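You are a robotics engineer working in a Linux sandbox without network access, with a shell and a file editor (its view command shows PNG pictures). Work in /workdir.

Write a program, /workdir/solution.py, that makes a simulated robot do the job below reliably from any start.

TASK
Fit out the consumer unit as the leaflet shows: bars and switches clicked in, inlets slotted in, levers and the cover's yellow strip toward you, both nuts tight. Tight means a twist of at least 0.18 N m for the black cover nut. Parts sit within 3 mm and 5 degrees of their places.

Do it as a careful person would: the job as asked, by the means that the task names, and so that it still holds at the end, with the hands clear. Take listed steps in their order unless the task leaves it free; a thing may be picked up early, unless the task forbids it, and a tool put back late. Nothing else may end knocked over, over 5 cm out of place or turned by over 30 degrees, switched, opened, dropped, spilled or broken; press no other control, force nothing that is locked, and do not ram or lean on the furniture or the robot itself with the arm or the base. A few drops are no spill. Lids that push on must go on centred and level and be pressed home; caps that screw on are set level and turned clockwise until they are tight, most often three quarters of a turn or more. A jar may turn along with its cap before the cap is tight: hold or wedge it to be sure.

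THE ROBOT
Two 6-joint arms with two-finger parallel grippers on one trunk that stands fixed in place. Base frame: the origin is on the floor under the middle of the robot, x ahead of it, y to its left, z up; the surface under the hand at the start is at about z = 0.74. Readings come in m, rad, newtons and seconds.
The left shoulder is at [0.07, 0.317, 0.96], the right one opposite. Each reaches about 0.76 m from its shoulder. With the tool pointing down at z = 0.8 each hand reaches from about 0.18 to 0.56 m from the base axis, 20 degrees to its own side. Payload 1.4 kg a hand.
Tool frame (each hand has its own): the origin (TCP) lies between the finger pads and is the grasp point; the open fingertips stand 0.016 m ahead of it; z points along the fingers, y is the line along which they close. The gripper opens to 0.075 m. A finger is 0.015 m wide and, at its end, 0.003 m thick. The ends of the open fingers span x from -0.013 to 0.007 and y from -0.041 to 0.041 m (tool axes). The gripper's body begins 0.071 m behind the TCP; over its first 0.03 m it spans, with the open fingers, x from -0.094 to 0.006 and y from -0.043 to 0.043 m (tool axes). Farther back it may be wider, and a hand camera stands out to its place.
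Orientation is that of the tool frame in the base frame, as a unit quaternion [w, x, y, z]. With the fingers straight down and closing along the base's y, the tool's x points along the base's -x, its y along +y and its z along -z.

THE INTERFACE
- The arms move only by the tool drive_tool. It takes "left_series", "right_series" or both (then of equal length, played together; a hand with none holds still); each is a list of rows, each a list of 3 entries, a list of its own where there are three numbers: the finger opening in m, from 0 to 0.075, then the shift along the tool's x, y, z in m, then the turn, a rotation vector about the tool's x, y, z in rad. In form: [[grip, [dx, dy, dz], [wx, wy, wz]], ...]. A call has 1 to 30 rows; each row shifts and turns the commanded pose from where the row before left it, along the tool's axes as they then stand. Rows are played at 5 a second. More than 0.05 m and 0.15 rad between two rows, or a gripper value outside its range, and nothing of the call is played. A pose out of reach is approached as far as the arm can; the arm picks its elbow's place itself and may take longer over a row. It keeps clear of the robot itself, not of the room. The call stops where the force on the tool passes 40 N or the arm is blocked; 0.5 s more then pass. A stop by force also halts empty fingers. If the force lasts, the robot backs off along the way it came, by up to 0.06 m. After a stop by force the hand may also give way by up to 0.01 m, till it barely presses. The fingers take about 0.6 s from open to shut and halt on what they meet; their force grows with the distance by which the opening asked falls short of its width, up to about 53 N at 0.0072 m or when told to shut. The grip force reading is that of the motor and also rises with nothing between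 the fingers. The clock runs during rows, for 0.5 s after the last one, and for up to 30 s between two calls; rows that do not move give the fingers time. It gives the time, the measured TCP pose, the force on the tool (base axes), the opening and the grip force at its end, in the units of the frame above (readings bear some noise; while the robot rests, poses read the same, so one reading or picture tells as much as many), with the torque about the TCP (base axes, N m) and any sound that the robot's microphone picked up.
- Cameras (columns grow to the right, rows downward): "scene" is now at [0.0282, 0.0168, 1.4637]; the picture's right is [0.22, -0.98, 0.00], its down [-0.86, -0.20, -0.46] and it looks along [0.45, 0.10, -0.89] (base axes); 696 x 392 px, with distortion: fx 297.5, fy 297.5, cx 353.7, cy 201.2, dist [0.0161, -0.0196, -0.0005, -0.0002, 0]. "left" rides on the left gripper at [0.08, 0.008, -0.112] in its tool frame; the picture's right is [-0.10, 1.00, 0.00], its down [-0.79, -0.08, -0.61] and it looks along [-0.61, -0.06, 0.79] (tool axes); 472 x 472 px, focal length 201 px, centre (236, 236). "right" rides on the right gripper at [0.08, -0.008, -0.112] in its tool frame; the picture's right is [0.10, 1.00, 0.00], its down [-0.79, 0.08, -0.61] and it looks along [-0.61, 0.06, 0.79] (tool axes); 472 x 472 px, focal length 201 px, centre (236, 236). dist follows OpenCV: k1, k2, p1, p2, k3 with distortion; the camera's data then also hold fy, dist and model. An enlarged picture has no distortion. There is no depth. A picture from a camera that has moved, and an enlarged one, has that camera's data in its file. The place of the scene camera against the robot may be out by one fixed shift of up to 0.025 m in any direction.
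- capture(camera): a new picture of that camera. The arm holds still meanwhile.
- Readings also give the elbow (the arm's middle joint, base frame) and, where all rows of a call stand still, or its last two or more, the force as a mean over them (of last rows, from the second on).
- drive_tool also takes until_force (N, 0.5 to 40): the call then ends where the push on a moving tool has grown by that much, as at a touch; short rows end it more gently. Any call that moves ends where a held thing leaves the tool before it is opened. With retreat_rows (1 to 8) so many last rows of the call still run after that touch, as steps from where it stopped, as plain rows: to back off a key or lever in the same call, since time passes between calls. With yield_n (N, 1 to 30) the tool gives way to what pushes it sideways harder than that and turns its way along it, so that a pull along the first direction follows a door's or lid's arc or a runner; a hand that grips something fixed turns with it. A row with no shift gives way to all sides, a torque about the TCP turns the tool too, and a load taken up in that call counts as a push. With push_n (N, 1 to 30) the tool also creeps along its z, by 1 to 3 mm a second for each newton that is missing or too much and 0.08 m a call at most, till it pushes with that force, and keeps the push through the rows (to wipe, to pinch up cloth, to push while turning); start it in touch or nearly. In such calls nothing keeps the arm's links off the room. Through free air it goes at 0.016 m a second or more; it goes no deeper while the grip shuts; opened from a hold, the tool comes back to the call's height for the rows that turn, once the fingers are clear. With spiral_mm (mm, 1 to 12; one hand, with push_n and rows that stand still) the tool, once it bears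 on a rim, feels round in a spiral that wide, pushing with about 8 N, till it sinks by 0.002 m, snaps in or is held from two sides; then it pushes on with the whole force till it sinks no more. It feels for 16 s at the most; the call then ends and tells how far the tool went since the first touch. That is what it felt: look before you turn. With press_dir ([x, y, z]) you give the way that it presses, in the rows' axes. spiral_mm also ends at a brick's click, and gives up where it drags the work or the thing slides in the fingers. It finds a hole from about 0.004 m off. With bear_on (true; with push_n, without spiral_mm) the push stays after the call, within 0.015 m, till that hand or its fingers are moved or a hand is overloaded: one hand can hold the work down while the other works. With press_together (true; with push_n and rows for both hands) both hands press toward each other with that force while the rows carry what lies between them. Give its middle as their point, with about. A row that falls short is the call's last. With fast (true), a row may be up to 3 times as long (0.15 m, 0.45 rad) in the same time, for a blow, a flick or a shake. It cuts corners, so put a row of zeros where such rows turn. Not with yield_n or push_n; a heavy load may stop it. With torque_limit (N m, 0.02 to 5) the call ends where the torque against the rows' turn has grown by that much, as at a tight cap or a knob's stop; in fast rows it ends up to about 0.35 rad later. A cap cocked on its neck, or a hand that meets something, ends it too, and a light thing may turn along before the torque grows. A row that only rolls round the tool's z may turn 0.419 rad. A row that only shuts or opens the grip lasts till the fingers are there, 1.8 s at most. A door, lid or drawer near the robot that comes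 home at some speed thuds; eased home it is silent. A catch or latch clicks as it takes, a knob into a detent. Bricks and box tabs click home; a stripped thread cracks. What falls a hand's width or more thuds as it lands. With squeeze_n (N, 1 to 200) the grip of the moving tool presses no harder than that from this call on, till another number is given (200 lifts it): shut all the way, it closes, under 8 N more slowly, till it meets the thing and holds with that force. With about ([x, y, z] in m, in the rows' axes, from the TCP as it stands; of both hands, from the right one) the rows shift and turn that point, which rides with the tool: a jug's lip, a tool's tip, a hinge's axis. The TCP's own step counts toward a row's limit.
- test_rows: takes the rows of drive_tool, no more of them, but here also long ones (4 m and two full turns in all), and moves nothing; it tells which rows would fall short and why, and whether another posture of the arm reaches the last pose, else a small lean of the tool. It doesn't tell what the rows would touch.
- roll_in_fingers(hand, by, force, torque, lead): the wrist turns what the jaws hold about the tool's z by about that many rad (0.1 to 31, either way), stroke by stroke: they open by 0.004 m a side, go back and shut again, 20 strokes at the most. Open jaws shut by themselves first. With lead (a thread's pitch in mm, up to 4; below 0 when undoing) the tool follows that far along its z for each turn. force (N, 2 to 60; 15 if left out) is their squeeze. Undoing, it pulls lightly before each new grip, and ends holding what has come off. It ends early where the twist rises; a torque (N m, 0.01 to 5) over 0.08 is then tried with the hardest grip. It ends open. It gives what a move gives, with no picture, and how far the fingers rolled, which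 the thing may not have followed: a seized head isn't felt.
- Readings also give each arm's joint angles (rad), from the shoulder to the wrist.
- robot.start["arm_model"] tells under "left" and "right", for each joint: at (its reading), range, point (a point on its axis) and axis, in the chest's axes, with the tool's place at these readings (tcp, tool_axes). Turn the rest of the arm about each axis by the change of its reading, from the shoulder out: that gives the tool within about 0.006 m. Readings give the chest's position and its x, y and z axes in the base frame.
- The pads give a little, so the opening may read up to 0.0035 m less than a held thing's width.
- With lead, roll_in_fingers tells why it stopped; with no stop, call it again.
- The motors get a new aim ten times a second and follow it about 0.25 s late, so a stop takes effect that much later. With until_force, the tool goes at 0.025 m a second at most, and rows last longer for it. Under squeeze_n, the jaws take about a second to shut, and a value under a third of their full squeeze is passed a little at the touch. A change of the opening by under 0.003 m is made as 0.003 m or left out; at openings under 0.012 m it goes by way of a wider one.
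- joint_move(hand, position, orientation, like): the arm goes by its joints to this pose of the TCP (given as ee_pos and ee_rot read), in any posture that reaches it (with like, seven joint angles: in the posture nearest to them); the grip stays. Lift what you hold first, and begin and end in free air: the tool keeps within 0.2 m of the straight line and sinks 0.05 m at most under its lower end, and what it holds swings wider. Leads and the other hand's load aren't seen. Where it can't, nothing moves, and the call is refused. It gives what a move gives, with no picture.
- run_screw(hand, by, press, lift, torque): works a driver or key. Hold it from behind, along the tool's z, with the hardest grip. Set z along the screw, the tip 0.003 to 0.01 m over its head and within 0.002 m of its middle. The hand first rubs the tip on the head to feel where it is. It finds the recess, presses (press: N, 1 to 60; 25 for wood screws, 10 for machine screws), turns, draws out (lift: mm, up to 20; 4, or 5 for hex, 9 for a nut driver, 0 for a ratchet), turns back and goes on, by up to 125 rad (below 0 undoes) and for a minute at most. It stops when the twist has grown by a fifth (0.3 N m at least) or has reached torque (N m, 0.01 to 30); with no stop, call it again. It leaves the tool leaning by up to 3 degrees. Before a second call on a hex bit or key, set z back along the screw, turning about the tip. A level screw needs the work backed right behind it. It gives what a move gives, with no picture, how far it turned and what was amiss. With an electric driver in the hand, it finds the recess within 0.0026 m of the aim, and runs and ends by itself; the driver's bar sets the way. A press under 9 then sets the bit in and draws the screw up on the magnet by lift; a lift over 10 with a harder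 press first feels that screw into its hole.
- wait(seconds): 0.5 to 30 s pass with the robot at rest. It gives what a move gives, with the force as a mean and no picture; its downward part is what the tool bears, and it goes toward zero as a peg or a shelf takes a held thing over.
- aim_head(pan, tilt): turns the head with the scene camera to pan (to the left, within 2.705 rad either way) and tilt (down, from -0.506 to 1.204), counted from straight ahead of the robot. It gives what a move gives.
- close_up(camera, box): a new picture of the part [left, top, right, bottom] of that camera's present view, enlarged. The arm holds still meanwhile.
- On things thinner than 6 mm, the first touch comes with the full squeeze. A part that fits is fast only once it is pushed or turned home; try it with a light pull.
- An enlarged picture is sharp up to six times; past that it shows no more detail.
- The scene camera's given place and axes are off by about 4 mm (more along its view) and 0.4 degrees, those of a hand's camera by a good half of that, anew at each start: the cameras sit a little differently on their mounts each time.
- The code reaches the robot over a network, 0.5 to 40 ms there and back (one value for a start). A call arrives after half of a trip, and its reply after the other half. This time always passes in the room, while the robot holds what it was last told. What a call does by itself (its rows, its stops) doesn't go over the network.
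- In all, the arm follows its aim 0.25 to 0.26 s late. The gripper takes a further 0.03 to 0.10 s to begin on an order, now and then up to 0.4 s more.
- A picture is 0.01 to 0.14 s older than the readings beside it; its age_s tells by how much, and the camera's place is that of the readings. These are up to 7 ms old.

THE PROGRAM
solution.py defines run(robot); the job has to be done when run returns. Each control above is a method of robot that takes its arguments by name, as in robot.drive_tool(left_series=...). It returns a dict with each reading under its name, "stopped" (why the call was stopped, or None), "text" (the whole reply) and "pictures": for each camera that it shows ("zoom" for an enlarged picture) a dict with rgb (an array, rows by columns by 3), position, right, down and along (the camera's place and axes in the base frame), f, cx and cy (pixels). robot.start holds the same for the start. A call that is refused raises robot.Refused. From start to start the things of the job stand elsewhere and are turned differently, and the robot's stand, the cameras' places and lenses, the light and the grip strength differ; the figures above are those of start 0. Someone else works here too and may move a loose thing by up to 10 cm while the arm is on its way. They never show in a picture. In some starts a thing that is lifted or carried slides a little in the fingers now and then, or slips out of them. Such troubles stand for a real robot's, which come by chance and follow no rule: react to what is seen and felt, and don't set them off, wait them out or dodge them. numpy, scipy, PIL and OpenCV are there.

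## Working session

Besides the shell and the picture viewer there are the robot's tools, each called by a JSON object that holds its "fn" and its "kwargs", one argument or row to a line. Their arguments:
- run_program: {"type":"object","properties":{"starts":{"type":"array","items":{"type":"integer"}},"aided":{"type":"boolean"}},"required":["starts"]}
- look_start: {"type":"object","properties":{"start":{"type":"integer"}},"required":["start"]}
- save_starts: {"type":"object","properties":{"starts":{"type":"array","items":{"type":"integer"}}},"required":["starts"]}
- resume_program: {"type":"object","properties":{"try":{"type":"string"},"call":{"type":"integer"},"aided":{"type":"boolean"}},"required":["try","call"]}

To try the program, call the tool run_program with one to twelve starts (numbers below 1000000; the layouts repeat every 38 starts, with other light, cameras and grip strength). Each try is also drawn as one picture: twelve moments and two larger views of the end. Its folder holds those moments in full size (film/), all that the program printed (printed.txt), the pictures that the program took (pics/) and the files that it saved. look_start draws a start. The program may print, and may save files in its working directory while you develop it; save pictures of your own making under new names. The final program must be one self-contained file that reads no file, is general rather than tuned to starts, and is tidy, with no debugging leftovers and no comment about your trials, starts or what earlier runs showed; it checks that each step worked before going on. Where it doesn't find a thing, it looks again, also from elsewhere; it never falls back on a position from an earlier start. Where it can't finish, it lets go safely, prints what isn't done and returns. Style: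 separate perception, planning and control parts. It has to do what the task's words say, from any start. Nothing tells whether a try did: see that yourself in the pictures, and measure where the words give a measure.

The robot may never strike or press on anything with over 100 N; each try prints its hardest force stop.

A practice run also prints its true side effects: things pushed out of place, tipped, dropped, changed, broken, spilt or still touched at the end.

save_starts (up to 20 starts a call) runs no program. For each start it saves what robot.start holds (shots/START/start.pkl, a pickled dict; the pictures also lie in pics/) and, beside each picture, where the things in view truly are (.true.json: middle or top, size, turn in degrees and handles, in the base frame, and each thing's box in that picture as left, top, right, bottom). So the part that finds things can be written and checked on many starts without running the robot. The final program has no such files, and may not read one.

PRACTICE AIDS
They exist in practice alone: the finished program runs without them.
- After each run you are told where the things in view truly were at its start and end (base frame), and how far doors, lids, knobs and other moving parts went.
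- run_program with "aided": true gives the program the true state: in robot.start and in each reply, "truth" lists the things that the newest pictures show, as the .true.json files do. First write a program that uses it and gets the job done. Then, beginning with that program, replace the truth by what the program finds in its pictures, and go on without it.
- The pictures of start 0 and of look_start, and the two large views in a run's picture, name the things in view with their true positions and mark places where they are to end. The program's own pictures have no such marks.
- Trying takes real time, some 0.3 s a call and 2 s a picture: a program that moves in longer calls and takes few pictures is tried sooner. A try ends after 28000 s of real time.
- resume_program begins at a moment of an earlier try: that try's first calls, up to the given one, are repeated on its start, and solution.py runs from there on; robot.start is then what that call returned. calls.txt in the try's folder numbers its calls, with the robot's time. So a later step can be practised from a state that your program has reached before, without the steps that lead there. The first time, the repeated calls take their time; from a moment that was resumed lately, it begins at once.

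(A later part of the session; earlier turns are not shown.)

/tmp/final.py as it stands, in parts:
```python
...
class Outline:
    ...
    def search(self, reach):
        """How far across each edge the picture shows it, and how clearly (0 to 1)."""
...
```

```bash
cd /workdir/dev && sed -n 300,590p src/j_job.py
```

```text
        if support < 0.55:
            self.world.lose(body)

    def snaps(self):
        return sum(arm.snaps for arm in self.arms.values())

    def close_latches(self, part):
        """Presses on the last parts until as many latches have been heard to take as there are parts."""
        parts = [body for body in self.world.bodies if body.fixed and body.kind in LATCHING]

        def lacking():
            return len(parts) - self.snaps() + sum(arm.pops for arm in self.arms.values())

        for body in parts[:-5:-1]:
            if lacking() > self.unheard_latches:
                self.press_home(body)
            if self.snaps() == self.snaps_before_part:
                self.count_as_loose(part)
                raise Trouble("the %s does not click in" % part.kind)
        self.unheard_latches = lacking()
        say("  latches lacking", lacking())

    def press_home(self, body):
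        """Presses on the middle of a part with the shut fingers, clear of its lever and button."""
        spot = (0, 0, 26) if body.kind in BARS else (0, 1, 66.4)
        plan = self.planner.poke(apply(body.T, np.array(spot) * MM))
        if plan:
            hand, tool = plan
            self.use(hand)
            self.arm.grip, snaps = 0, self.snaps()
            self.travel(self.arm.joints_for(raised(tool, 0.04)))
            self.look()
            say("  poke", hand, 'tilt %.0f' % (np.arccos(-tool[2, 2]) / DEG))
            self.arm.move(raised(tool, 0.015), tool, touching=True)
            self.press_until_snap(snaps, 2 * PAD)
            self.arm.move(raised(tool, 0.04))

    def proud(self, seat):
        """How far the higher end of the held thing is above its seat."""
        half = self.arm.held.shape.high[0]
        return apply(inv(seat) @ self.arm.held_pose, np.outer(SIDES, half * EX))[:, 2].max()

    def sits(self, body, seat):
        """Whether the hand's camera shows a thing in its seat, and not rather some way above it."""
        picture, twin = self.look().picture, Body(body.kind, seat)
        others, seated, high = near(body, self.world.bodies) + self.arm.fingers(), 0, 0
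        for twin.T in (raised(seat, height * MM) for height in (0, 5, 10, 20)):
            freedom = Freedom([twin], twin.middle, (0.4 * MM, 0.4 * MM, 2 * MM))
            support = Fit([picture], [twin], [freedom], others, (8, 5, 3)).support()[0]
            if twin.T[2, 3] - seat[2, 3] < 3 * MM:
                seated = max(seated, support)
            else:
                high = max(high, support)
        say("  sits", seated, high)
        return seated > max(0.25 if body.kind == "inlet" else 0.52, high - 0.15)

    def insert(self, step, seat):
        """Tries to bring the held thing home from above; later tries aim against the misses and ever farther aside."""
        misses = np.zeros(3)
        for count in range(14 if step.kind in ("nut", "cover") else 6):
            aim = rot(2.4 * count * EZ) @ EX * 0.45 * MM * np.sqrt(count) - misses / (count + 1)
            snaps = self.snaps()
            self.lower_into_mouth(step, raised(seat @ pose(aim), step.mouth))
            say("  seen", err(seat, self.arm.held_pose), "bend", self.arm.kinematics.bend(self.arm.q))
            misses += 0.7 * np.clip(self.off(seat) - aim, -5 * MM, 5 * MM) * (1, 1, 0)
            if self.click_in(seat, snaps) if step.kind in LATCHING else self.slide_in(step, seat):
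                return True
            self.carry(raised(seat, step.mouth + 12 * MM))
            self.look()
        return False

    def lower_into_mouth(self, step, T):
        if step.kind == "inlet":
            self.rock_in(T)
        else:
            self.hover(raised(T, 5 * MM), 1.2 * MM if step.kind in LATCHING else 0.8 * MM)
            self.carry(raised(T, -7 * MM), speed=0.1, touching=True)
        self.look()

    def click_in(self, seat, snaps_before):
        """Presses the held part on until it snaps; a leaning one is only laid on, as it would jump the rail."""
        snapped = self.snaps() > snaps_before
        if np.abs(self.off(seat)[:2]).max() > (6 if snapped else 2.7) * MM or self.proud(seat) > 8 * MM:
            return False
        if not snapped and seat[2, 1] > 0.02:
            return self.proud(seat) < 3 * MM and self.off(seat)[1] > -1.5 * MM
        if not snapped:
            self.press_until_snap(snaps_before, PAD)
        return self.snaps() > snaps_before

    def slide_in(self, step, seat):
        """Lowers the held part to its seat if its guides have taken it; an inlet may drop the last bit."""
        if np.abs(self.off(seat)[:2]).max() > 4.5 * MM or self.proud(seat) > max(step.mouth - 2 * MM, 2.5 * MM):
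            return False
        for depth in (2 * MM, 8 * MM):
            self.carry(raised(seat, -depth), speed=0.15, touching=True)
            say("  seat", err(seat, self.arm.held_pose))
            if self.proud(seat) < 2.5 * MM:
                return True
        return step.kind == "inlet" and self.proud(seat) < step.mouth - 8 * MM

    def rock_in(self, T):
        """Dips one end of an inlet into its guide, leans it against that, and lets the other end follow."""
        def way(side):
            stages = ((-1.7, 11, 12), (-1.7, 0, 12), (3, -1, 12), (3, -4, 0), (0, -9, 0))  # mm out, mm up, degrees
            return np.array([T @ pose((side * x * MM, 0, z * MM), rot(side * angle * DEG * EY)) for x, z, angle in stages])

        def ease(poses):
            tool = poses[0] @ inv(self.arm.hold)
            return min(self.arm.model.rough_joints(tool)[1], 0.2) - 0.4 * tool[2, 2]

        above, *rest = max(map(way, SIDES), key=ease)
        self.hover(above, 1.2 * MM)
        self.carry(*rest, speed=0.15, touching=True)

    def press_until_snap(self, snaps_before, point):
        """Bears down ever harder at a point of the tool, and eases off again."""
        arm, start = self.arm, self.arm.command
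        try:
            for _ in range(8):
                if self.snaps() > snaps_before or np.linalg.norm(arm.force) > 32:
                    break
                arm.push(-5 * EZ, point)
            say("  pressed", 5 * _, arm.force, self.snaps() > snaps_before)
            arm.send(np.linspace(arm.command, start, 5)[1:])
        except Trouble:  # a stop takes the load off by itself
            if arm.slipped:
                raise

    def tighten(self, nut):
        """Turns a nut down to the cover, until it sinks no more but stops the hand or makes the fingers slip."""
        plan = self.planner.stroke(nut)
        if not plan:
            raise Trouble("no hand can turn the nut")
        hand, stroke = plan
        say("stroke", hand, len(stroke), 'tilt %.0f' % (np.arccos(-stroke[0, 2, 2]) / DEG))
        self.use(hand)
        self.arm.grip = 2 * (nut.shape.high[0] + FINGER_GAP)
        self.travel(self.arm.joints_for(raised(nut.T @ stroke[0], Planner.LIFT)))
        self.look()
        self.arm.move(nut.T @ stroke[0])
        mark, idle = np.inf, 0  # the last height that was a gain, and the turns made in vain since
        while idle < 4:
            height = self.nut_height(nut)
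            if height < mark - 0.35 * MM:
                mark, idle = height, 0
            if idle > 1.1 and height < 2.2 * MM:
                self.arm.move(raised(self.arm.pose, Planner.LIFT))
                return
            turns, stopped = self.turn_once(nut, stroke)
            idle += max(turns, 0.3 * stopped, 0.05)
        raise Trouble("the nut does not get tight")

    def nut_height(self, nut):
        """Measures how far a nut on its stud is above the cover."""
        picture = self.look().picture
        Fit([picture], [nut], [Freedom([nut], nut.middle, (0, 0, 3 * MM))], self.world.others(nut) + self.arm.fingers(), (12, 6, 3))
        return nut.T[2, 3] - self.world.unit.T[2, 3] - (COVER_SEAT + COVER_TOP) * MM

    def turn_once(self, nut, stroke):
        """Grips, turns, lets go and goes back; gives the turns made, and whether the nut stopped them."""
        arm, ajar = self.arm, self.arm.grip
        arm.set_grip(0, squeeze_n=self.NUT_SQUEEZE)
        try:
            if not 0.02 < arm.opening < 0.028:
                raise Trouble("the fingers did not close on the nut")
            stopped = arm.twist(raised(nut.T, -1.5 * MM) @ stroke, self.NUT_TORQUE)
            done = np.argmin([gap(arm.pose, T)[1] for T in nut.T @ stroke])
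            say("  twist", stopped, done, 'h', (nut.T[2, 3] - self.world.unit.T[2, 3]) / MM - COVER_SEAT - COVER_TOP, err(nut.T @ stroke[done], arm.pose), arm.force, arm.reply[arm.hand + "_ft_torque"][2], arm.opening / MM)
        finally:
            arm.set_grip(ajar, squeeze_n=200)
        arm.move(*nut.T @ stroke[done::-1], speed=1.1)
        return done / 24, stopped

    def choose(self, step):
        """The thing to move next, and how: the cheapest part for the step, or what has to give way to it."""
        place, planner = self.world.unit.T @ step.place, self.planner
        options = [(move, body) for body in self.world.loose(step.kind) if (move := planner.next_move(body, place))]
        if not options:
            raise Trouble("no %s is within reach" % step.kind)
        move, body = min(options, key=lambda option: option[0].cost)
        for other in planner.hemmed_in(body, place) if move.aim == "mount" else ():
            if rescue := planner.next_move(other):
                move, body = rescue, other
        keep = {}
        while move and move.blockers:
            keep[body] = move
            body = move.blockers[0]
            move = planner.next_move(body, None, keep)
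        if not move:
            raise Trouble("a %s is in the way" % body.kind)
        return body, move

    def back_off(self):
        """Notes what has slipped out of the fingers, and raises the hand from the work."""
        arm = self.arm
        if arm and arm.held and (arm.slipped or arm.opening < 3 * MM):
            arm.held.T = arm.held_pose
            self.world.lose(arm.held)
            arm.take(None)
            arm.set_grip(arm.opening + 2 * FINGER_GAP)
        if arm and arm.pose[2, 3] < TABLE_Z + 0.11:
            arm.move(raised(arm.pose, Planner.LIFT))

    def empty_hands(self):
        """Puts what is held on a free spot, or else back where it was taken."""
        for arm in self.arms.values():
            if arm.held:
                self.use(arm.hand)
                last = self.taken
                back = last._replace(place=last.pick, target=last.source)
                self.set_down(self.planner.first_move(Body(arm.held.kind, last.source), grasp=last.grasp) or back)

    def recover(self):
        """Gets back to empty hands and a known table."""
        self.back_off()
        if not self.missing():
            self.empty_hands()
        self.take_stock()
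        self.empty_hands()

    def fetch(self, step):
        """Makes the next move that brings a part toward a step's place."""
        body, move = self.choose(step)
        say(step.name, "call", self.robot.n, body.kind, body.middle / MM, move.hand, move.cost, move.aim.replace("mount", "final"), 'tilt %.0f' % (np.arccos(-move.pick[2, 2]) / DEG), move.width / MM, 'skew %.0f lean %.0f' % (abs(move.skew) / DEG, move.target[2, 1] / DEG * (move.aim == "mount")))
        due = self.close_on(body, move)
        if due is not None and move.aim == "drag":
            self.drag(body, move)
        elif due is not None:
            self.lift(body, move, due)
            if move.aim == "mount":
                self.mount(step, move)
            else:
                self.set_down(move)

    def advance(self, step):
        """Does the next thing that a step needs; tells whether the step is done."""
        checkpoint(self, "move", step)
        part = self.world.part_for(step)
        if not part:
            self.fetch(step)
        elif step.kind in LATCHING:
            self.close_latches(part)
        elif step.kind == "nut":
            self.tighten(part)
        return bool(part)

    def do(self, step):
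        """Advances a step until it is done, and recovers from what goes wrong on the way."""
        reason, troubled = "it takes too many moves", False
        for _ in range(18):
            try:
                if troubled:
                    self.recover()
                    troubled = False
                if self.advance(step):
                    self.steps_done += 1
                    return
            except Trouble as trouble:
                say("TROUBLE", trouble); count_trouble(step)
                reason, troubled = str(trouble), True
        raise Trouble(reason)

    def finish(self):
        """Leaves the hands empty and clear of the work, and tells what is not done."""
        for action in (self.back_off, self.empty_hands, lambda: self.use(None)) * 2:
            with contextlib.suppress(Trouble, self.robot.Refused):
                action()
        undone = [step.name for step in self.steps[self.steps_done:]]
        undone += ["%d latch(es) not heard to click" % self.unheard_latches] * (self.unheard_latches > 0)
        undone += ["putting down the " + arm.held.kind for arm in self.arms.values() if arm.held]
        print("Not done: %s." % ", ".join(undone) if undone else "The consumer unit is fitted out.")


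def run(robot):
    job = Job(robot)
    try:
        job.begin()
        for step in job.steps:
            job.do(step)
    except (Trouble, robot.Refused) as trouble:
        print("Stopping: %s." % trouble)
    finally:
        job.finish()
```

```bash
cd /workdir/dev && cat src/i_arm.py; ls ../runs | tail -8; grep -n -i "stop\|force" ../runs/045_start110/log.txt | head -20
```

```text
# ======================================================================================
# Control: one arm
# ======================================================================================


class Trouble(Exception):
    """A step did not work as planned."""


class Lag:
    """Learns how far the command has to lead each joint.

    A Kalman filter holds six values each for: a plain offset, friction, friction that grows with
    the load, and sag under the load; its last value is the weight of the held thing.
    """
    SPREAD = np.r_[[0.002] * 6, [0.003] * 6, [0.03] * 6, [0.03] * 6, 0]
    JITTER = np.diag([0.55 * MM] * 3 + [0.002] * 3)  # of the tool's command

    def __init__(self, kinematics):
        self.kinematics = kinematics
        self.values = np.r_[[0] * 6, 0.006, 0.007, 0.007, 0.009, 0.009, 0.007, [0.05] * 6, [0] * 7]
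        self.covariance = np.diag(self.SPREAD ** 2)

    def _terms(self, q, lead, centre):
        load = self.kinematics.weight_torques(q) / self.kinematics.STIFFNESS
        return np.column_stack([np.eye(6), np.diag(lead), np.diag(lead * np.abs(load)), np.diag(load),
                                self.kinematics.give(q, centre)[:, 2]])

    def predict(self, q, lead, centre):
        return self._terms(q, lead, centre) @ self.values

    def learn(self, q, lead, centre, lag, sliding_joints):
        H = self._terms(q, lead, centre)[sliding_joints]
        jitter = np.linalg.solve(self.kinematics.jacobian(q), self.JITTER)[sliding_joints]
        spread = H @ self.covariance @ H.T + jitter @ jitter.T + 0.0015 ** 2 * np.eye(len(H))
        surprise = lag[sliding_joints] - H @ self.values
        gain = np.linalg.solve(spread, H @ self.covariance).T / max(1, surprise @ np.linalg.solve(spread, surprise) / 25)
        self.values += gain @ surprise
        self.covariance += np.diag(0.003 * self.SPREAD ** 2) - gain @ H @ self.covariance

    def restart(self, which, value, spread):
        """Sets some of the values anew."""
        self.values[which], self.covariance[which], self.covariance[:, which] = value, 0, 0
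        self.covariance[which, which] = spread ** 2


class Arm:
    """Drives one arm to true poses in spite of its friction, and keeps track of what it holds."""
    ROW_SHIFT, ROW_TURN = 0.04, 0.13
    CLEAR_VIEW = (88, 0, 384, 296)  # the part of the hand camera's view above the gripper's body

    def __init__(self, robot, hand):
        self.robot, self.hand, start = robot, hand, robot.start
        self.kinematics = Kinematics(hand, start["arm_model"][hand], np.array(start["chest position"]))
        self.model, self.lag = ArmModel(self.kinematics), Lag(self.kinematics)
        self.q, self.play = self.kinematics.from_reading(start[hand + "_joint angles"]), np.zeros(6)
        self.snaps, self.pops, self.slipped = 0, 0, False
        self.note(start)
        self.mount = inv(self.read_pose) @ camera_pose(start["pictures"][hand])
        self.command, self.sent, self.grip = self.q, self.read_pose, OPEN
        self.colours, self.adrift = None, True
        self.held, self.hold = None, np.eye(4)

    def note(self, reply):
        q = self.kinematics.from_reading(reply[self.hand + "_joint angles"])
        self.model.moved(q - self.q)
        self.q, self.reply = q, reply
        heard = str(reply.get("heard"))
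        self.snaps += heard.count("snap") + heard.count("click")
        self.pops += heard.count("pop")
        self.opening = reply[self.hand + "_gripper_width"]
        self.force = np.array(reply[self.hand + "_wrist_force"])
        rotation = Rotation.from_quat(np.roll(reply[self.hand + "_ee_rot"], -1))
        self.read_pose = pose(reply[self.hand + "_ee_pos"], rotation.as_matrix())

    @property
    def pose(self):
        return self.model.tool(self.q, self.play)

    @property
    def held_pose(self):
        return self.pose @ self.hold

    def take(self, body):
        """Notes that the hand now holds this body, or nothing."""
        self.held, self.hold = body, inv(self.pose) @ body.T if body else np.eye(4)
        self.slipped = False
        weight = WEIGHTS[body.kind] if body else 0
        self.lag.restart([-1], weight, 0.3 * weight)

    def jump(self, q):
        """Goes to these joint angles by the robot's own way; only for free air."""
        T = self.kinematics.forward(q)
        quaternion = np.roll(Rotation.from_matrix(T[:3, :3]).as_quat(), 1)
        self.play = np.clip(self.play + (q - self.q) / ArmModel.HALF_PLAY, -1, 1)
        self.note(self.robot.joint_move(hand=self.hand, position=T[:3, 3].tolist(), orientation=quaternion.tolist()))
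        self.command, self.sent, self.adrift = np.array(q), T, False
        self.lag.restart(range(6), 0, 0.001)

    def lose_command(self):
        """Notes that the robot has set its command by itself, near the pose that it reads."""
        self.command, self.sent, self.adrift = self.q, self.kinematics.forward(self.q), True
        self.lag.restart(range(6), 0, 0.015)

    def send(self, commands, **options):
        """Plays commanded joint angles as rows of the tool; rows count to four decimals."""
        rows = []
        for T in self.kinematics.forward(commands):
            count = int(max(np.divide(gap(self.sent, T), (0.049, 0.148)))) + 1
            for part in between(self.sent, T, np.arange(1, count + 1) / count):
                step = inv(self.sent) @ part
                twist = np.r_[step[:3, 3], rotvec(step)].round(4)
                twist *= np.abs(twist).max() > 1.5e-4
                self.sent = self.sent @ pose(twist[:3], rot(twist[3:]))
                rows.append([float(self.grip), twist[:3].tolist(), twist[3:].tolist()])
        self.command = commands[-1]
        for first in range(0, len(rows), 30):
            self.note(self.robot.drive_tool(**{self.hand + "_series": rows[first:first + 30]}, **options))
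            if self.reply["stopped"] or "out of reach" in self.reply["text"] and len(commands) > 1:
                self.lose_command()
                self.slipped |= "left the tool" in self.reply["text"]
                raise Trouble("the %s arm fell short: %s" % (self.hand, self.reply["stopped"] or "out of reach"))

    def follow(self, way, speed=1.0, touching=False, **options):
        """Brings the joints' readings along a way, easing in and out and leading them by their friction."""
        way = np.vstack([self.q, way])
        poses = self.kinematics.forward(way)
        lengths = [max(np.divide(gap(a, b), (self.ROW_SHIFT, self.ROW_TURN))) for a, b in zip(poses, poses[1:])]
        along = np.cumsum([0] + lengths)
        count = int(along[-1] / speed + min(4, along[-1])) + 3
        pace = np.minimum(np.minimum((np.arange(count) + 0.5) / 3, ((count - np.arange(count)) / 6) ** 2), 1)
        stops = along[-1] * np.cumsum(np.r_[0, pace]) / pace.sum()
        rows = np.column_stack([np.interp(stops, along, joint) for joint in way.T])
        if not touching and self.kinematics.bend(rows[-1]) < 0.8:
            rows = self._with_run_up(rows)
        centre = apply(self.hold, self.held.shape.middle) if self.held else PAD
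        middle, full = (self.lag.predict(self.q, np.full(6, lead), centre) for lead in (0, 1))
        lead, commands = np.clip((self.command - self.q - middle) / (full - middle), -0.5, 0.5), []
        for before, after in zip(rows, rows[1:]):
            lead = np.clip(lead + (after - before) / 0.0015, -1, 1)
            self.play = np.clip(self.play + (after - before) / ArmModel.HALF_PLAY, -1, 1)
            commands.append(after + self.lag.predict(after, lead, centre))
        self.send(commands, **options)
        moved = ((self.q - rows[[0, -4]]) * lead).max(0) > 0.006
        self.play = np.clip(self.play - (rows[-1] - self.q) / ArmModel.HALF_PLAY * ~moved, -1, 1)
        log("follow", self.hand, rows[0], rows[-1], self.q, self.command, lead, len(commands), touching, self.held and self.held.kind, self.lag.values.copy())
        if not touching:
            self.lag.learn(self.q, lead, centre, self.command - self.q, moved & (np.abs(lead) == 1))

    def _with_run_up(self, rows):
        """Lets a nearly straight arm end by stretching; else its friction would take a side by chance."""
        bend = self.kinematics.bend(rows[-1])
        fold = (np.sqrt(bend ** 2 + 0.035) - bend) * np.array([0, -0.5, 1, -0.5, 0, 0])
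        rows = np.vstack([rows, rows[-1], rows[-1]])
        rows[-5:] += np.outer((0.6, 1, 0.5, 0.15, 0), fold)
        return rows

    def joints_for(self, T):
        """The readings at which the tool gets to T from here, with the play taken up on the way."""
        change = self.model.joints(T, self.play) - self.q
        q = self.model.joints(T, np.where(np.abs(change) > 0.001, np.sign(change), self.play))
        return np.clip(q, self.kinematics.low + 0.02, self.kinematics.high - 0.02)

    def move(self, *poses, speed=0.3, **options):
        """Brings the tool through these poses in straight lines."""
        way = []
        for A, B in zip((self.pose,) + poses, poses):
            count = int(max(np.divide(gap(A, B), (0.015, 0.2)))) + 1
            way += [self.joints_for(step) for step in between(A, B, np.arange(1, count + 1) / count)]
        self.follow(way, speed, **options)

    def twist(self, poses, torque):
        """Turns a gripped thing through these poses; tells whether it has stopped the hand or thrown it off."""
        try:
            self.move(*poses, speed=1.1, touching=True, torque_limit=torque)
        except Trouble:
            if not any(word in str(self.reply["stopped"]) for word in ("torque", "left the tool")):
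                raise
            return True
        return False

    def push(self, force, point=PAD):
        """Adds a force at a point of the tool to what the tool bears on."""
        self.send(np.linspace(self.command, self.command + self.kinematics.give(self.q, point) @ force, 3)[1:])

    def set_grip(self, opening, **options):
        self.grip = min(opening, OPEN)
        for _ in range(2):
            with contextlib.suppress(Trouble):
                return self.send([self.command], **options)

    def fingers(self):
        T = self.pose
        return [Body("finger " + name, T @ pose(side * self.opening / 2 * EY)) for name, side in zip("-+", SIDES)]

    def picture(self, wide=False):
        if wide:
            data = self.robot.capture(camera=self.hand)["pictures"][self.hand]
            data = dict(data, rgb=data["rgb"][:self.CLEAR_VIEW[3]])
        else:
            data = self.robot.close_up(camera=self.hand, box=list(self.CLEAR_VIEW))["pictures"]["zoom"]
        if self.colours is None:
            self.colours = colour_table(data["rgb"])
        return Picture(data, self.colours, self.pose @ self.mount)

    def find_own_fingers(self):
        """Corrects where the camera sits on the gripper."""
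        picture = self.picture(wide=True)
        fit = Fit([picture], self.fingers(), [Freedom([picture], picture.T[:3, 3], 3 * MM)], (), (12, 6, 3, 3), 400)
        say("mount", self.hand, ((inv(self.pose) @ picture.T - self.mount)[:3, 3] / MM), fit.support())
        if fit.support()[0] > 0.5:
            self.mount = inv(self.pose) @ picture.T

    def look(self, world, target=None, wide=False):
        """Measures the tool, what it holds and a loose target; gives the picture's fit."""
        picture, start = self.picture(wide), self.pose
        seen = [body for body in world.bodies if body.kind != "leaflet"
                and np.linalg.norm(body.middle - start[:3, 3]) < body.shape.radius + (0.5 if wide else 0.3)
                and picture.holds(picture.project(apply(body.T, body.shape.points))).sum() > 30] or [world.unit]
        rest = [body for body in world.others(None) if body not in seen]
        held, before = [self.held] * bool(self.held), [body.T for body in seen]
        sure_marks = len(seen) > 1 or seen[0].fixed  # a single loose thing may itself have been moved
        for attempt in range(3 if sure_marks else 1):
            root = self.model.doubt(self.q, self.play, attempt)
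            picture.T, fingers = start @ self.mount, self.fingers()
            own = Freedom([picture] + fingers + held, start[:3, 3], basis=root)
            freedoms = [own] + [sliding(body, 2 * MM, min(2 * DEG, 2 * MM / body.shape.radius)) for body in seen if not body.fixed]
            for body in held:
                body.T = start @ self.hold
                freedoms.append(gripped(body, start, picture))
            if np.linalg.norm(root[:3]) > 4 * MM:
                align_roughly(picture, own, world, fingers + held)
            fit = Fit([picture], seen + held, freedoms, fingers + rest, (12, 6, 3))
            share, count = fit.support(*seen)
            fit.picture, fit.good, fit.bad = picture, share > 0.5, share <= 0.5 and count > 150 and sure_marks
            for body, T in zip(seen, before):
                body.T = body.T if body is target and fit.good else T
            if fit.good:
                log("look", self.hand, self.q, self.play, start, picture.T @ inv(self.mount), root, np.linalg.inv(fit.information)[:6, :6], self.held and self.held.kind, self.force)
                self.model.learn(self.q, self.play, picture.T @ inv(self.mount), np.linalg.inv(fit.information)[:6, :6], attempt)
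            if fit.good or count < 40:
                break
        if self.held:
            self._follow_held(fit, fingers + seen)
        show(self, fit, start, attempt)
        if not fit.good:
            picture.T = start @ self.mount
        return fit

    def choose_hold(self, holds):
        """Finds out in which of these ways the held thing lies in the fingers."""
        picture, tool = self.picture(), self.pose
        refit(picture, self.held, self.fingers(), tool @ holds, lambda: gripped(self.held, tool, picture))
        self.hold = inv(tool) @ self.held.T

    def _follow_held(self, fit, others):
        """Notes how the held thing now lies in the fingers; it is searched for if it seems to have slid."""
        body, tool = self.held, fit.picture.T @ inv(self.mount)
        hold, support = inv(tool) @ body.T, fit.support(body)[0]
        slid = np.linalg.norm(apply(hold @ inv(self.hold), PAD) - PAD) > 2.5 * MM
        if support > 0.45:
            self.hold = hold
        if slid or support < 0.6:
            better = refit_held(fit.picture, body, others, tool)
            say("  refit", support, better, slid, err(self.hold, inv(tool) @ body.T))
            if better > max(0.55, support + (0.03 if slid else 0.15)):
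                self.hold = inv(tool) @ body.T


class Head:
    """The scene camera, aimed at the table once and for all."""

    def __init__(self, robot, pan):
        self.robot, self.colours = robot, None
        robot.aim_head(pan=pan, tilt=1.05)
        whole = Picture(robot.capture(camera="scene")["pictures"]["scene"], None)
        self.T, self.width = whole.T, whole.size[0]
        self.band = np.clip(whole.project([(0.9, 0, TABLE_Z + 0.07), (0.125, 0, TABLE_Z)])[:, 1], 0, whole.size[1])

    def picture(self, across=4, down=3):
        """The table, put together from so many enlarged parts."""
        rows = np.linspace(*self.band, down + 1).astype(int).tolist()
        columns = np.linspace(0, self.width, across + 1).astype(int).tolist()
        data = stitched([self.robot.close_up(camera="scene", box=[left, top, right, bottom])["pictures"]["zoom"]
                         for top, bottom in zip(rows, rows[1:]) for left, right in zip(columns, columns[1:])])
        if self.colours is None:
            self.colours = colour_table(data["rgb"])
        return Picture(data, self.colours, self.T)
045_start110
045_start81
045_start85
045_start86
045_start87
045_start90
045_start92
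045_start93
472:1295    !! 671 drive_tool heard: snap | stopped in row 2 (left hand): the force on the tool passed its limit at 49 N (the readings are from after the stop); the commanded pose is now the measured one ['heard']
554:1721    !! 823 drive_tool stopped in row 14 (left hand): the torque grew by the amount asked; the commanded pose is now the measured one []
557:1733    !! 828 drive_tool stopped in row 6 (left hand): the torque grew by the amount asked; the commanded pose is now the measured one []
560:1753    !! 833 drive_tool stopped in row 27 (left hand): the held thing left the tool; the commanded pose is now the measured one []
623:2180    !! 957 drive_tool stopped in row 4 (right hand): the torque grew by the amount asked; the commanded pose is now the measured one []
626:2192    !! 962 drive_tool stopped in row 4 (right hand): the torque grew by the amount asked; the commanded pose is now the measured one []
629:2202    !! 967 drive_tool stopped in row 4 (right hand): the torque grew by the amount asked; the commanded pose is now the measured one []
```

```bash
cd /workdir/dev && sed -n 455,482p ../runs/045_start110/log.txt | cut -c1-210
```

```text
1243   sits 0.90 0.35
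1243   CK 646 move
1243   latches lacking 0
1243   CK 646 move
1244 breaker (part 15) call 646 breaker [420.7 391.1 776.5] left 1.51 final tilt 15 44.20 skew 0 lean 0
1250   look #188 l (0.89,800)  corr [ 0.5 -0.6  0.3] 0.1
1254   look #189 l (0.77,607)  corr [ 0.2 -0.0 -0.1] 0.1
1254   at [ 0.3 -0.9 -1.3  0.0  0.2 -0.2]
1261   look #190 l (0.88,752)  corr [ 0.9 -0.0 -0.1] 0.1 held (0.88,121)
1261   hold [-0.4 -0.1  0.9  0.1 -0.1 -0.2] 43.70 w 1.11
1270   look #191 l (0.81,1412)  corr [-2.4  1.9 -0.9] 0.2 held (0.83,85)
1275   look #192 l (0.80,1423)  corr [ 0.2 -0.3  0.2] 0.0 held (0.82,73)
1275   CK 660 hover
1278   hover [ 0.9  0.2  0.2  0.1 -0.0 -0.3]
1281   look #193 l (0.82,1396)  corr [ 0.4 -0.4  1.1] 0.1 held (0.81,70)
1281   seen [ 1.8  1.9  5.4  0.1 -0.4 -0.4] bend 0.84
1293   pressed 35 [ 7.0 -3.8 34.8] False
1295    !! 671 drive_tool heard: snap | stopped in row 2 (left hand): the force on the tool passed its limit at 49 N (the readings are from after the stop); the commanded pose is now the measured one ['heard']
1300   look #194 l (0.81,1652)  corr [-1.1  2.5  0.0] 0.2
1300   sits 0.90 0.33
1300   CK 674 move
1300   latches lacking 0
1300   CK 674 move
1300 breaker (part 16) call 674 breaker [339.8 429.1 776.5] left 1.85 final tilt 15 44.20 skew 0 lean 0
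1306   look #195 l (0.86,610)  corr [ 1.1 -0.4  0.1] 0.1
1310   look #196 l (0.90,488)  corr [ 0.1 -0.1  0.1] 0.1
1310   at [ 0.2 -0.8  0.6 -0.0  0.1  0.0]
1316   look #197 l (0.85,518)  corr [ 1.1  0.2 -0.3] 0.1 held (0.89,120)
```

```bash
cd /workdir/dev && python3 - <<'E'
import re
s=open('/tmp/final.py').read()
for i,l in enumerate(s.splitlines(),1):
    if len(l)>130: print(i,len(l),l)
print([ (i,l) for i,l in enumerate(s.splitlines(),1) if re.search(r'open\(|pickle|imwrite|start \d|trial|earlier|print\(|truth|debug|TODO',l)])
E
```

```text
923 142         return [Body(body.kind, shifted(body.T, side * distance * axis)) for axis in body.T[:3, :3].T if abs(axis[2]) < 0.1 for side in SIDES]
1406 132             clear = grasps.fit_round(inv(poses[rows[0]]) @ T[level], opening_for(grasps.width[level], sort[0])) if sort[0] else True
1526 137             cost = 4.3 + costs.min() + prices[gaps < MM].sum() + 10 * abs(np.linalg.norm(homes[h] - shifts[-1]) - aim) + 0.3 * abs(angle)
1552 136                 self._add_clutter(costs[node], grasps, stage, others, self._prices(others, others if stage.role == "station" else keep))
1559 140         lean = 0 if aim == "mount" else min(self.LEANS, key=lambda k: costs[chain[1], h, pinch].take(tilt + k, mode="wrap") + self.LEANS[k])
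1563 138         return Move(cost, aim, (h, pinch, tilt), HANDS[h], width, source.skew, source.T, pick, target.T @ holds[1, 0], target.T, blockers)
1573 131             row[self._slack(hand, shifted(tools, 2 * MM * EZ), np.zeros(len(tools)), self.world.others(None)).min(1) < MM] = np.inf
1920 131             freedoms = [own] + [sliding(body, 2 * MM, min(2 * DEG, 2 * MM / body.shape.radius)) for body in seen if not body.fixed]
2052 137         marks = [apply(body.T, body.shape.points[:int(150 * body.shape.radius)]) for body in self.world.bodies if body.kind != "leaflet"]
2416 132         Fit([picture], [nut], [Freedom([nut], nut.middle, (0, 0, 3 * MM))], self.world.others(nut) + self.arm.fingers(), (12, 6, 3))
[(943, '                trial = copy.copy(self.picture)'), (944, '                freedoms = [sliding(body, 0.01, 3 * DEG), Freedom([trial], body.middle, (0, 0, 0.015), 0, trial.T[:3, :3])]'), (945, '                options.append((Fit([trial], [body], freedoms, known, (14, 7, 3), 120).support()[0], body))'), (1668, '        for trial in range(250):'), (1669, '            if trial < 3:'), (1670, '                corners = np.array([start] + [self._lifted(q, 0.115 + 0.04 * trial) for q in (start, goal)] + [goal])'), (2527, '        print("Not done: %s." % ", ".join(undone) if undone else "The consumer unit is fitted out.")'), (2537, '        print("Stopping: %s." % trouble)')]
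```

```bash
cd /workdir/dev && cat src/d_vision.py src/f_track.py
```

```text
# ======================================================================================
# Perception: fitting the models' edges to pictures
# ======================================================================================

# Brightness and two colour differences, from relative changes of red, green and blue.
CONTRAST = np.array([[0.33, 0.34, 0.33], [1.6, -1.6, 0], [0, 1.4, -1.4]])

PALETTE = np.array([WOOD, WHITE, BLUE, GREEN, RED, YELLOW], float)
WOODEN, LIGHT, DARK = 0, 1, len(PALETTE)


def classify(colours):
    """The palette entry with the nearest hue; DARK for dark shades of white."""
    hue = np.log(colours + 12) @ CONTRAST[1:].T
    nearest = np.linalg.norm(hue[:, None] - np.log(PALETTE + 12) @ CONTRAST[1:].T, axis=2).argmin(1)
    return np.where((nearest == LIGHT) & (colours.mean(1) < 100), DARK, nearest).astype(np.uint8)


def colour_table(rgb):
    """The class of every colour for the camera that took this picture of the wooden table."""
    colours = rgb[::3, ::3].reshape(-1, 3).astype(float)
    _, reddish, yellowish = (np.log(colours + 12) @ CONTRAST.T).T
    wooden = (reddish > 0.3) & (yellowish > 0.25) & (reddish + yellowish > 0.75)
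    for _ in range(3):
        gain = WOOD / np.median(colours[wooden], 0)
        wooden = classify(colours * gain) == WOODEN
    return classify((4 * np.indices((64, 64, 64)).reshape(3, -1).T + 1.5) * gain).reshape(64, 64, 64)


class Picture:
    """A picture without distortion; T is the camera's pose (x right, y down, z along)."""

    def __init__(self, data, table, T=None):
        self.rgb, self.table = data["rgb"], table
        self.f = float(data["f"])
        self.centre = np.array([data["cx"], data["cy"]]) - 0.5
        self.size = np.array(self.rgb.shape[1::-1])
        self.T = camera_pose(data) if T is None else T

    def image(self):
        return self.rgb.astype(np.float32)

    def classes(self):
        return self.table[tuple(np.moveaxis(cv2.medianBlur(self.rgb, 3) // 4, 2, 0))]

    def classes_at(self, pixels):
        cells = np.clip(np.round(pixels), 0, self.size - 1).astype(int)
        return self.classes[cells[..., 1], cells[..., 0]]

    def grid(self, points, count):
        """About so many pixels, evenly spread over the part of the picture that holds these points."""
        pixels = np.clip(self.project(points).reshape(-1, 2), 0, self.size - 1)
        low, high = pixels.min(0), pixels.max(0) + 1
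        step = np.sqrt(np.prod(high - low) / count)
        return np.mgrid[low[0]:high[0]:step, low[1]:high[1]:step].reshape(2, -1).T, step

    def pixels(self, local):
        return local[..., :2] / np.maximum(local[..., 2:], 1e-3) * self.f + self.centre

    def project(self, points):
        return self.pixels(apply(inv(self.T), points))

    def rays(self, pixels):
        flat = (np.asarray(pixels, float) - self.centre) / self.f
        return np.concatenate([flat, np.ones_like(flat[..., :1])], -1)

    def on_level(self, pixels, z):
        rays = self.rays(pixels) @ self.T[:3, :3].T
        return self.T[:3, 3] + rays * ((z - self.T[2, 3]) / rays[..., 2:])

    def holds(self, pixels, border=0):
        return ((pixels >= border) & (pixels <= self.size - 1 - border)).all(-1)


def camera_pose(data):
    axes = np.column_stack([data["right"], data["down"], data["along"]])
    return pose(data["position"], Rotation.from_matrix(axes).as_matrix())


def sample(image, pixels):
    """The image read at an array (rows, columns, 2) of places."""
    places = np.ascontiguousarray(pixels, np.float32)
    return cv2.remap(image, places, None, cv2.INTER_LINEAR, borderMode=cv2.BORDER_REPLICATE)


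class Scenery:
    """The solids of some bodies as one camera sees them, ready for ray casting."""

    def __init__(self, picture, bodies):
        self.picture = picture
        planes, corners = [], []
        for body in bodies:
            T = inv(picture.T) @ body.T
            normals = body.shape.planes[..., :3] @ T[:3, :3].T
            planes.append(np.dstack([normals, body.shape.planes[..., 3] + normals @ T[:3, 3]]))
            corners.append(apply(T, body.shape.corners))
        counts = [len(p) for p in planes]
        self.first = np.cumsum([0] + counts)
        self.body = np.r_[np.repeat(np.arange(len(bodies)), counts), -1]
        self.colour = np.vstack([b.shape.colour for b in bodies] + [WOOD])
        self.metal = (self.colour[:, None] == (BRASS, STEEL)).all(2).any(1)  # metal may look like wood
        self.sharp = np.concatenate([b.shape.sharp for b in bodies] + [[True]])
        self.planes = np.concatenate(planes).astype(np.float32)
        corners = np.concatenate(corners)
        pixels = picture.pixels(corners)
        self.low, self.high = pixels.min(1), pixels.max(1)
        self.in_view = np.flatnonzero((corners[..., 2].max(1) > 0) & (self.high > 0).all(1)
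                                      & (self.low < picture.size).all(1))

    def cast(self, pixels):
        """For each pixel: the solid seen there (-1 for the table), its depth, its shaded colour."""
        low, high = self.low[self.in_view], self.high[self.in_view]
        u, v = pixels[:, :1], pixels[:, 1:]
        ray, near = np.nonzero((u >= low[:, 0]) & (u <= high[:, 0]) & (v >= low[:, 1]) & (v <= high[:, 1]))
        near = self.in_view[near]
        planes = self.planes[near]
        slope = (planes[..., :3] @ self.picture.rays(pixels).astype(np.float32)[ray, :, None])[..., 0]
        reach = planes[..., 3] / np.where(np.abs(slope) < 1e-9, 1e-9, slope)
        entries = np.where(slope < 0, reach, -np.inf)
        face, entry = entries.argmax(1), entries.max(1)
        hits = np.flatnonzero((entry > 0) & (entry <= np.where(slope >= 0, reach, np.inf).min(1)))
        hits = hits[np.argsort(-entry[hits])]
        solid, depth, upward = np.full(len(pixels), -1), np.full(len(pixels), np.inf), np.ones(len(pixels))
        solid[ray[hits]], depth[ray[hits]] = near[hits], entry[hits]
        upward[ray[hits]] = planes[hits, face[hits], :3] @ self.picture.T[2, :3]
        return solid, depth, self.colour[solid] * (0.66 + 0.34 * upward)[:, None]


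class Outline:
    """Points on the visible edges of some bodies, with the change of colour due across each."""
    STEP = 1.6  # pixels to either side at which the colours are compared

    def __init__(self, picture, bodies, others=(), most=250):
        self.picture, self.bodies = picture, bodies
        scenery = Scenery(picture, list(bodies) + list(others))
        chosen = [self._facing(body, most) for body in bodies]
        self.body = np.repeat(np.arange(len(bodies)), [len(c) for c in chosen])
        self.index = np.concatenate(chosen)
        self.points = np.concatenate([b.shape.points[c] for b, c in zip(bodies, chosen)])
        self.directions = np.concatenate([b.shape.directions[c] for b, c in zip(bodies, chosen)])
        own = np.concatenate([b.shape.owner[c] for b, c in zip(bodies, chosen)]) + scenery.first[self.body]
        self.update()
        sides = np.concatenate([self.pixels - self.STEP * self.across, self.pixels + self.STEP * self.across])
        solid, depth, colour = (a.reshape((2, -1) + a.shape[1:]) for a in scenery.cast(sides))
        hidden = (solid != own) & (depth < self.local[:, 2] * (1 - 6 / picture.f) - 0.5 * MM)
        self.change = np.log((colour[1] + 12) / (colour[0] + 12)) @ CONTRAST.T
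        self.keep((solid == own).any(0) & ~hidden.any(0) & scenery.sharp[solid].all(0)
                  & (np.linalg.norm(self.change, axis=1) > 0.15))

    def _facing(self, body, most):
        shape, T = body.shape, inv(self.picture.T) @ body.T
        inside = np.flatnonzero(self.picture.holds(self.picture.pixels(apply(T, shape.points)), 3))
        toward = inv(T)[:3, 3] - shape.points[inside]
        front = (shape.normals[inside] * toward[:, None]).sum(-1) > 0
        seen = np.where(shape.smooth[inside], front[:, 0] != front[:, 1], front.any(1))
        return inside[seen][:most * (4 if shape.radius > 0.1 else 1)]

    def keep(self, mask):
        for name in ("body", "index", "points", "directions", "change"):
            setattr(self, name, getattr(self, name)[mask])
        self.update()

    def update(self):
        """Follows the present poses of the bodies and of the camera."""
        T = np.array([inv(self.picture.T) @ b.T for b in self.bodies])[self.body]
        self.local = (T[:, :3, :3] @ self.points[..., None])[..., 0] + T[:, :3, 3]
        along = (T[:, :3, :3] @ self.directions[..., None])[..., 0]
        self.pixels = self.picture.pixels(self.local)
        flat = unit(along[:, :2] * self.local[:, 2:] - self.local[:, :2] * along[:, 2:])
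        self.across = flat[:, ::-1] * [1, -1]

    def leverage(self):
        """The points, and how many pixels each moves across its edge for a shift in space."""
        depth = np.maximum(self.local[:, 2:], 1e-3)
        toward = -(self.across * self.local[:, :2]).sum(1, keepdims=True) / depth
        rate = np.hstack([self.across, toward]) * self.picture.f / depth
        return apply(self.picture.T, self.local), rate @ self.picture.T[:3, :3].T

    def search(self, reach):
        """How far across each edge the picture shows it, and how clearly (0 to 1)."""
        if not len(self.pixels):
            return np.zeros(0), np.zeros(0)
        steps = np.arange(-reach - 2, reach + 3.0)
        line = self.pixels[:, None] + steps[:, None] * self.across[:, None]
        along = (self.across[:, ::-1] * [1, -1])[:, None]
        profile = sum(sample(self.picture.image, line + k * along) for k in (-1.5, 0, 1.5)) / 3
        weights = (unit(self.change) @ CONTRAST) / (profile.mean(1) + 12)
        value = (profile * weights[:, None]).sum(-1)
        response = value[:, 2:] - value[:, :-2]
        left, middle, right = response[:, :-2], response[:, 1:-1], response[:, 2:]
        due = 0.03 + 0.2 * np.linalg.norm(self.change, axis=1, keepdims=True)
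        clear = np.where((middle >= left) & (middle > right), np.tanh(np.maximum(middle, 0) / due) ** 2, 0)
        best = (clear * np.exp(-0.5 * (steps[2:-2] / reach) ** 2)).argmax(1)
        rows = np.arange(len(best))
        a, b, c = left[rows, best], middle[rows, best], right[rows, best]
        fine = np.clip(0.5 * (c - a) / np.maximum(2 * b - a - c, 1e-6), -0.5, 0.5)
        return steps[2:-2][best] + fine, clear[rows, best]


class Freedom:
    """A rigid motion that some bodies or cameras may share, with its spread beforehand."""

    def __init__(self, members, pivot, shift=0, turn=0, axes=np.eye(3), basis=None):
        self.members, self.pivot = list(members), np.array(pivot, float)
        spread = np.r_[np.broadcast_to(shift, 3), np.broadcast_to(turn, 3)]
        self.basis = (np.kron(np.eye(2), axes) * spread)[:, spread > 0] if basis is None else basis
        self.used = np.zeros(self.basis.shape[1])

    def move(self, amount):
        self.used = self.used + amount
        twist = self.basis @ amount
        step = shifted(turned(np.eye(4), twist[3:], self.pivot), twist[:3])
        self.pivot = self.pivot + twist[:3]
        for member in self.members:
            member.T = step @ member.T

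    def share(self, outline):
        """For each point: 1 if it moves against the camera, -1 if the camera does, else 0."""
        moves = np.array([body in self.members for body in outline.bodies], float)
        return moves[outline.body] - (outline.picture in self.members)


def sliding(body, shift, turn):
    """The freedom of a thing that rests on a level surface."""
    return Freedom([body], body.middle, (shift, shift, 0), (0, 0, turn))


def gripped(body, tool, picture):
    """The freedom of a held thing; none along the camera's view, which a picture tells badly."""
    across = unit(np.cross(tool[:3, 1], body.middle - picture.T[:3, 3]))
    axes = np.column_stack([across, tool[:3, 1], np.cross(across, tool[:3, 1])])
    return Freedom([body], tool[:3, 3], (2 * MM, MM, 0), 2 * DEG, axes)


class Fit:
    """Moves bodies and cameras, within their freedoms, until the edges lie on the pictures'."""
    WEIGHT = 0.25  # neighbouring points on an edge do not tell independent things

    def __init__(self, pictures, bodies, freedoms, others=(), reaches=(10, 5, 3), most=250):
        self.bodies, self.freedoms = list(bodies), freedoms
        for reach in reaches:
            self.outlines = [Outline(p, self.bodies, others, most) for p in pictures]
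            for _ in range(2):
                self._step(reach)
        found = [o.search(3) for o in self.outlines]
        offset, clear = (np.concatenate(column) for column in zip(*found))
        self.body = np.concatenate([o.body for o in self.outlines])
        self.agreement = np.minimum(clear / 0.5, 1) * np.exp(-0.5 * (offset / 1.5) ** 2)

    def _step(self, reach):
        rows, offsets, weights = [], [], []
        for outline in self.outlines:
            offset, clear = outline.search(reach)
            points, rate = outline.leverage()
            rows.append(np.hstack([np.hstack([rate, np.cross(points - f.pivot, rate)]) @ f.basis
                                   * f.share(outline)[:, None] for f in self.freedoms]))
            offsets.append(offset)
            weights.append(clear)
        J, offset, weight = np.vstack(rows), np.concatenate(offsets), np.concatenate(weights)
        used = np.concatenate([f.used for f in self.freedoms])
        amount = np.zeros(len(used))
        for scale in np.geomspace(0.7 * reach, max(0.6, 0.15 * reach), 5):
            w = self.WEIGHT * weight / (1 + ((offset - J @ amount) / scale) ** 2) ** 2 / scale ** 2
            self.information = (J.T * w) @ J + np.eye(len(used))
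            amount = np.linalg.solve(self.information, (J.T * w) @ offset - used)
        cuts = np.cumsum([len(f.used) for f in self.freedoms])[:-1]
        for freedom, part in zip(self.freedoms, np.split(amount, cuts)):
            freedom.move(part)
        for outline in self.outlines:
            outline.update()

    def support(self, *bodies):
        """The share of these bodies' visible edge points that the pictures confirm, and their count."""
        mine = np.isin(self.body, [k for k, body in enumerate(self.bodies) if body in bodies or not bodies])
        return float(self.agreement[mine].sum() / (mine.sum() + 3)), int(mine.sum())


# ======================================================================================
# Perception: where a hand truly is
# ======================================================================================


class ArmModel:
    """Learns from the hand's camera how the true tool pose differs from the motors' readings.

    A Kalman filter holds six values each for: the place of the arm's foot, the joints' offsets,
    their sag, their play, the play taken up by weight, the tool's seat, and a rest that is
    only valid near the present posture.
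    """
    FOOT, OFFSET, SEAT, REST = (slice(k, k + 6) for k in (0, 6, 30, 36))
    USUAL = 1e-3 * np.ravel([[0, 0, 0, 0, -10, 0], [0] * 6, [0, 0.6, -0.5, 8, 6, 1], [-2.8, -0.7, 0, -0.4, -0.8, -0.8],
                             [0, 0, 0, 1.5, 2, 1.3], [0] * 6, [0] * 6])
    SPREAD = 1e-3 * np.ravel([[25, 25, 6, 5, 12, 8], [15, 15, 15, 55, 50, 40], [0, 1, 1.5, 4, 5, 3], [0.7] * 6,
                              [0, 0, 0, 1.5, 1.5, 2], [1.5, 1.5, 1.5, 5, 5, 5], [0.8, 0.8, 0.7, 2.5, 2.5, 2.5]])
    HALF_PLAY = 0.003

    def __init__(self, kinematics):
        self.kinematics = kinematics
        self.values, self.covariance = self.USUAL.copy(), np.diag(self.SPREAD ** 2)

    def _motion(self, *parts):
        twist = sum(self.values[part] for part in parts)
        return pose(twist[:3], rot(twist[3:]))

    def _joint_errors(self, q, play):
        """The matrix that turns the filter's values into errors of the joint angles."""
        load = self.kinematics.weight_torques(q)
        factors = (0, 1, load, play, np.tanh(load / 0.08), 0, 0)
        return np.hstack([np.eye(6) * factor for factor in factors])

    def tool(self, q, play=0.0):
        true = q + self._joint_errors(q, play) @ self.values
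        return self._motion(self.FOOT) @ self.kinematics.forward(true) @ self._motion(self.SEAT, self.REST)

    def rough_chain(self, q):
        """Joints' points and axes and the tool's pose for many readings, without sag and play."""
        points, axes, T = self.kinematics.chain(q + self.values[self.OFFSET])
        foot = self._motion(self.FOOT)
        return apply(foot, points), axes, foot @ T @ self._motion(self.SEAT, self.REST)

    def rough_joints(self, T):
        """Readings for many tool poses, without sag and play, and their room to the limits."""
        plain = inv(self._motion(self.FOOT)) @ T @ inv(self._motion(self.SEAT, self.REST))
        return self.kinematics.inverse(plain, self.values[self.OFFSET])

    def joints(self, T, play=0.0):
        q, _ = self.rough_joints(T)
        return q + self.values[self.OFFSET] - self._joint_errors(q, play) @ self.values

    def moved(self, change):
        """Forgets the local rest as the joints move away."""
        keep = np.ones(42)
        keep[self.REST] = np.exp(-0.15 - np.linalg.norm(change) / 0.7)
        self.values *= keep
        self.covariance = self.covariance * np.outer(keep, keep) + np.diag((1 - keep ** 2) * self.SPREAD ** 2)

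    def _effect(self, q, play):
        T = self.kinematics.forward(q)
        H = self.kinematics.jacobian(q + self.values[self.OFFSET]) @ self._joint_errors(q, play)
        H[:, self.SEAT] = H[:, self.REST] = np.kron(np.eye(2), self.tool(q, play)[:3, :3])
        H[:, self.FOOT] = np.eye(6)
        H[:3, 3:6] = np.cross(np.eye(3), T[:3, 3]).T
        return H

    def _widened(self, slip):
        """The covariance, if the arm is taken to have slipped so many times beyond what is usual."""
        return self.covariance + np.diag(slip * np.r_[[0] * 36, [0.005] * 3, [0.012] * 3]) ** 2

    def doubt(self, q, play=0.0, slip=0):
        """A root of the covariance of the tool's shift and turn."""
        H = self._effect(q, play)
        return np.linalg.cholesky(H @ self._widened(slip) @ H.T)

    def learn(self, q, play, T, left, slip=0):
        """Takes in that the tool was seen at T; `left` is the covariance left, in units of the doubt."""
        self.covariance = self._widened(slip)
        root = self.doubt(q, play)
        gain = np.linalg.solve(root, self._effect(q, play) @ self.covariance).T
        for _ in range(3):
            now = self.tool(q, play)
            self.values += gain @ np.linalg.solve(root, np.r_[T[:3, 3] - now[:3, 3], rotvec(T @ inv(now))])
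        self.covariance += gain @ (left - np.eye(6)) @ gain.T


def align_roughly(picture, freedom, world, carried):
    """Moves a badly known camera until the picture shows wood where the table is bare."""
    grid = np.mgrid[4:picture.size[0]:14, 4:picture.size[1]:14].reshape(2, -1).T.astype(float)
    scenery = Scenery(picture, carried + world.bodies)
    solid, depth, _ = scenery.cast(grid)
    on_things = scenery.body[solid] >= len(carried)
    things = apply(picture.T, picture.rays(grid[on_things]) * depth[on_things, None])
    wood = picture.on_level(grid[solid < 0], TABLE_Z)
    wood = wood[world.inside_table(wood) > 0][::2]
    random = np.random.default_rng(0)
    mean, covariance = np.zeros(6), np.eye(6)
    for _ in range(6):
        amounts = random.multivariate_normal(mean, covariance, 1000)
        twists = amounts @ freedom.basis.T
        moved = (np.vstack([things, wood]) - freedom.pivot - twists[:, None, :3]) @ rot(twists[:, 3:]) + freedom.pivot
        wooden = picture.classes_at(picture.project(moved)) == WOODEN
        score = wooden[:, len(things):].sum(1) - wooden[:, :len(things)].sum(1) - 0.3 * (amounts ** 2).sum(1)
        best = amounts[np.argsort(-score)[:50]]
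        mean, covariance = best.mean(0), np.cov(best.T)
    freedom.move(best[0])
```

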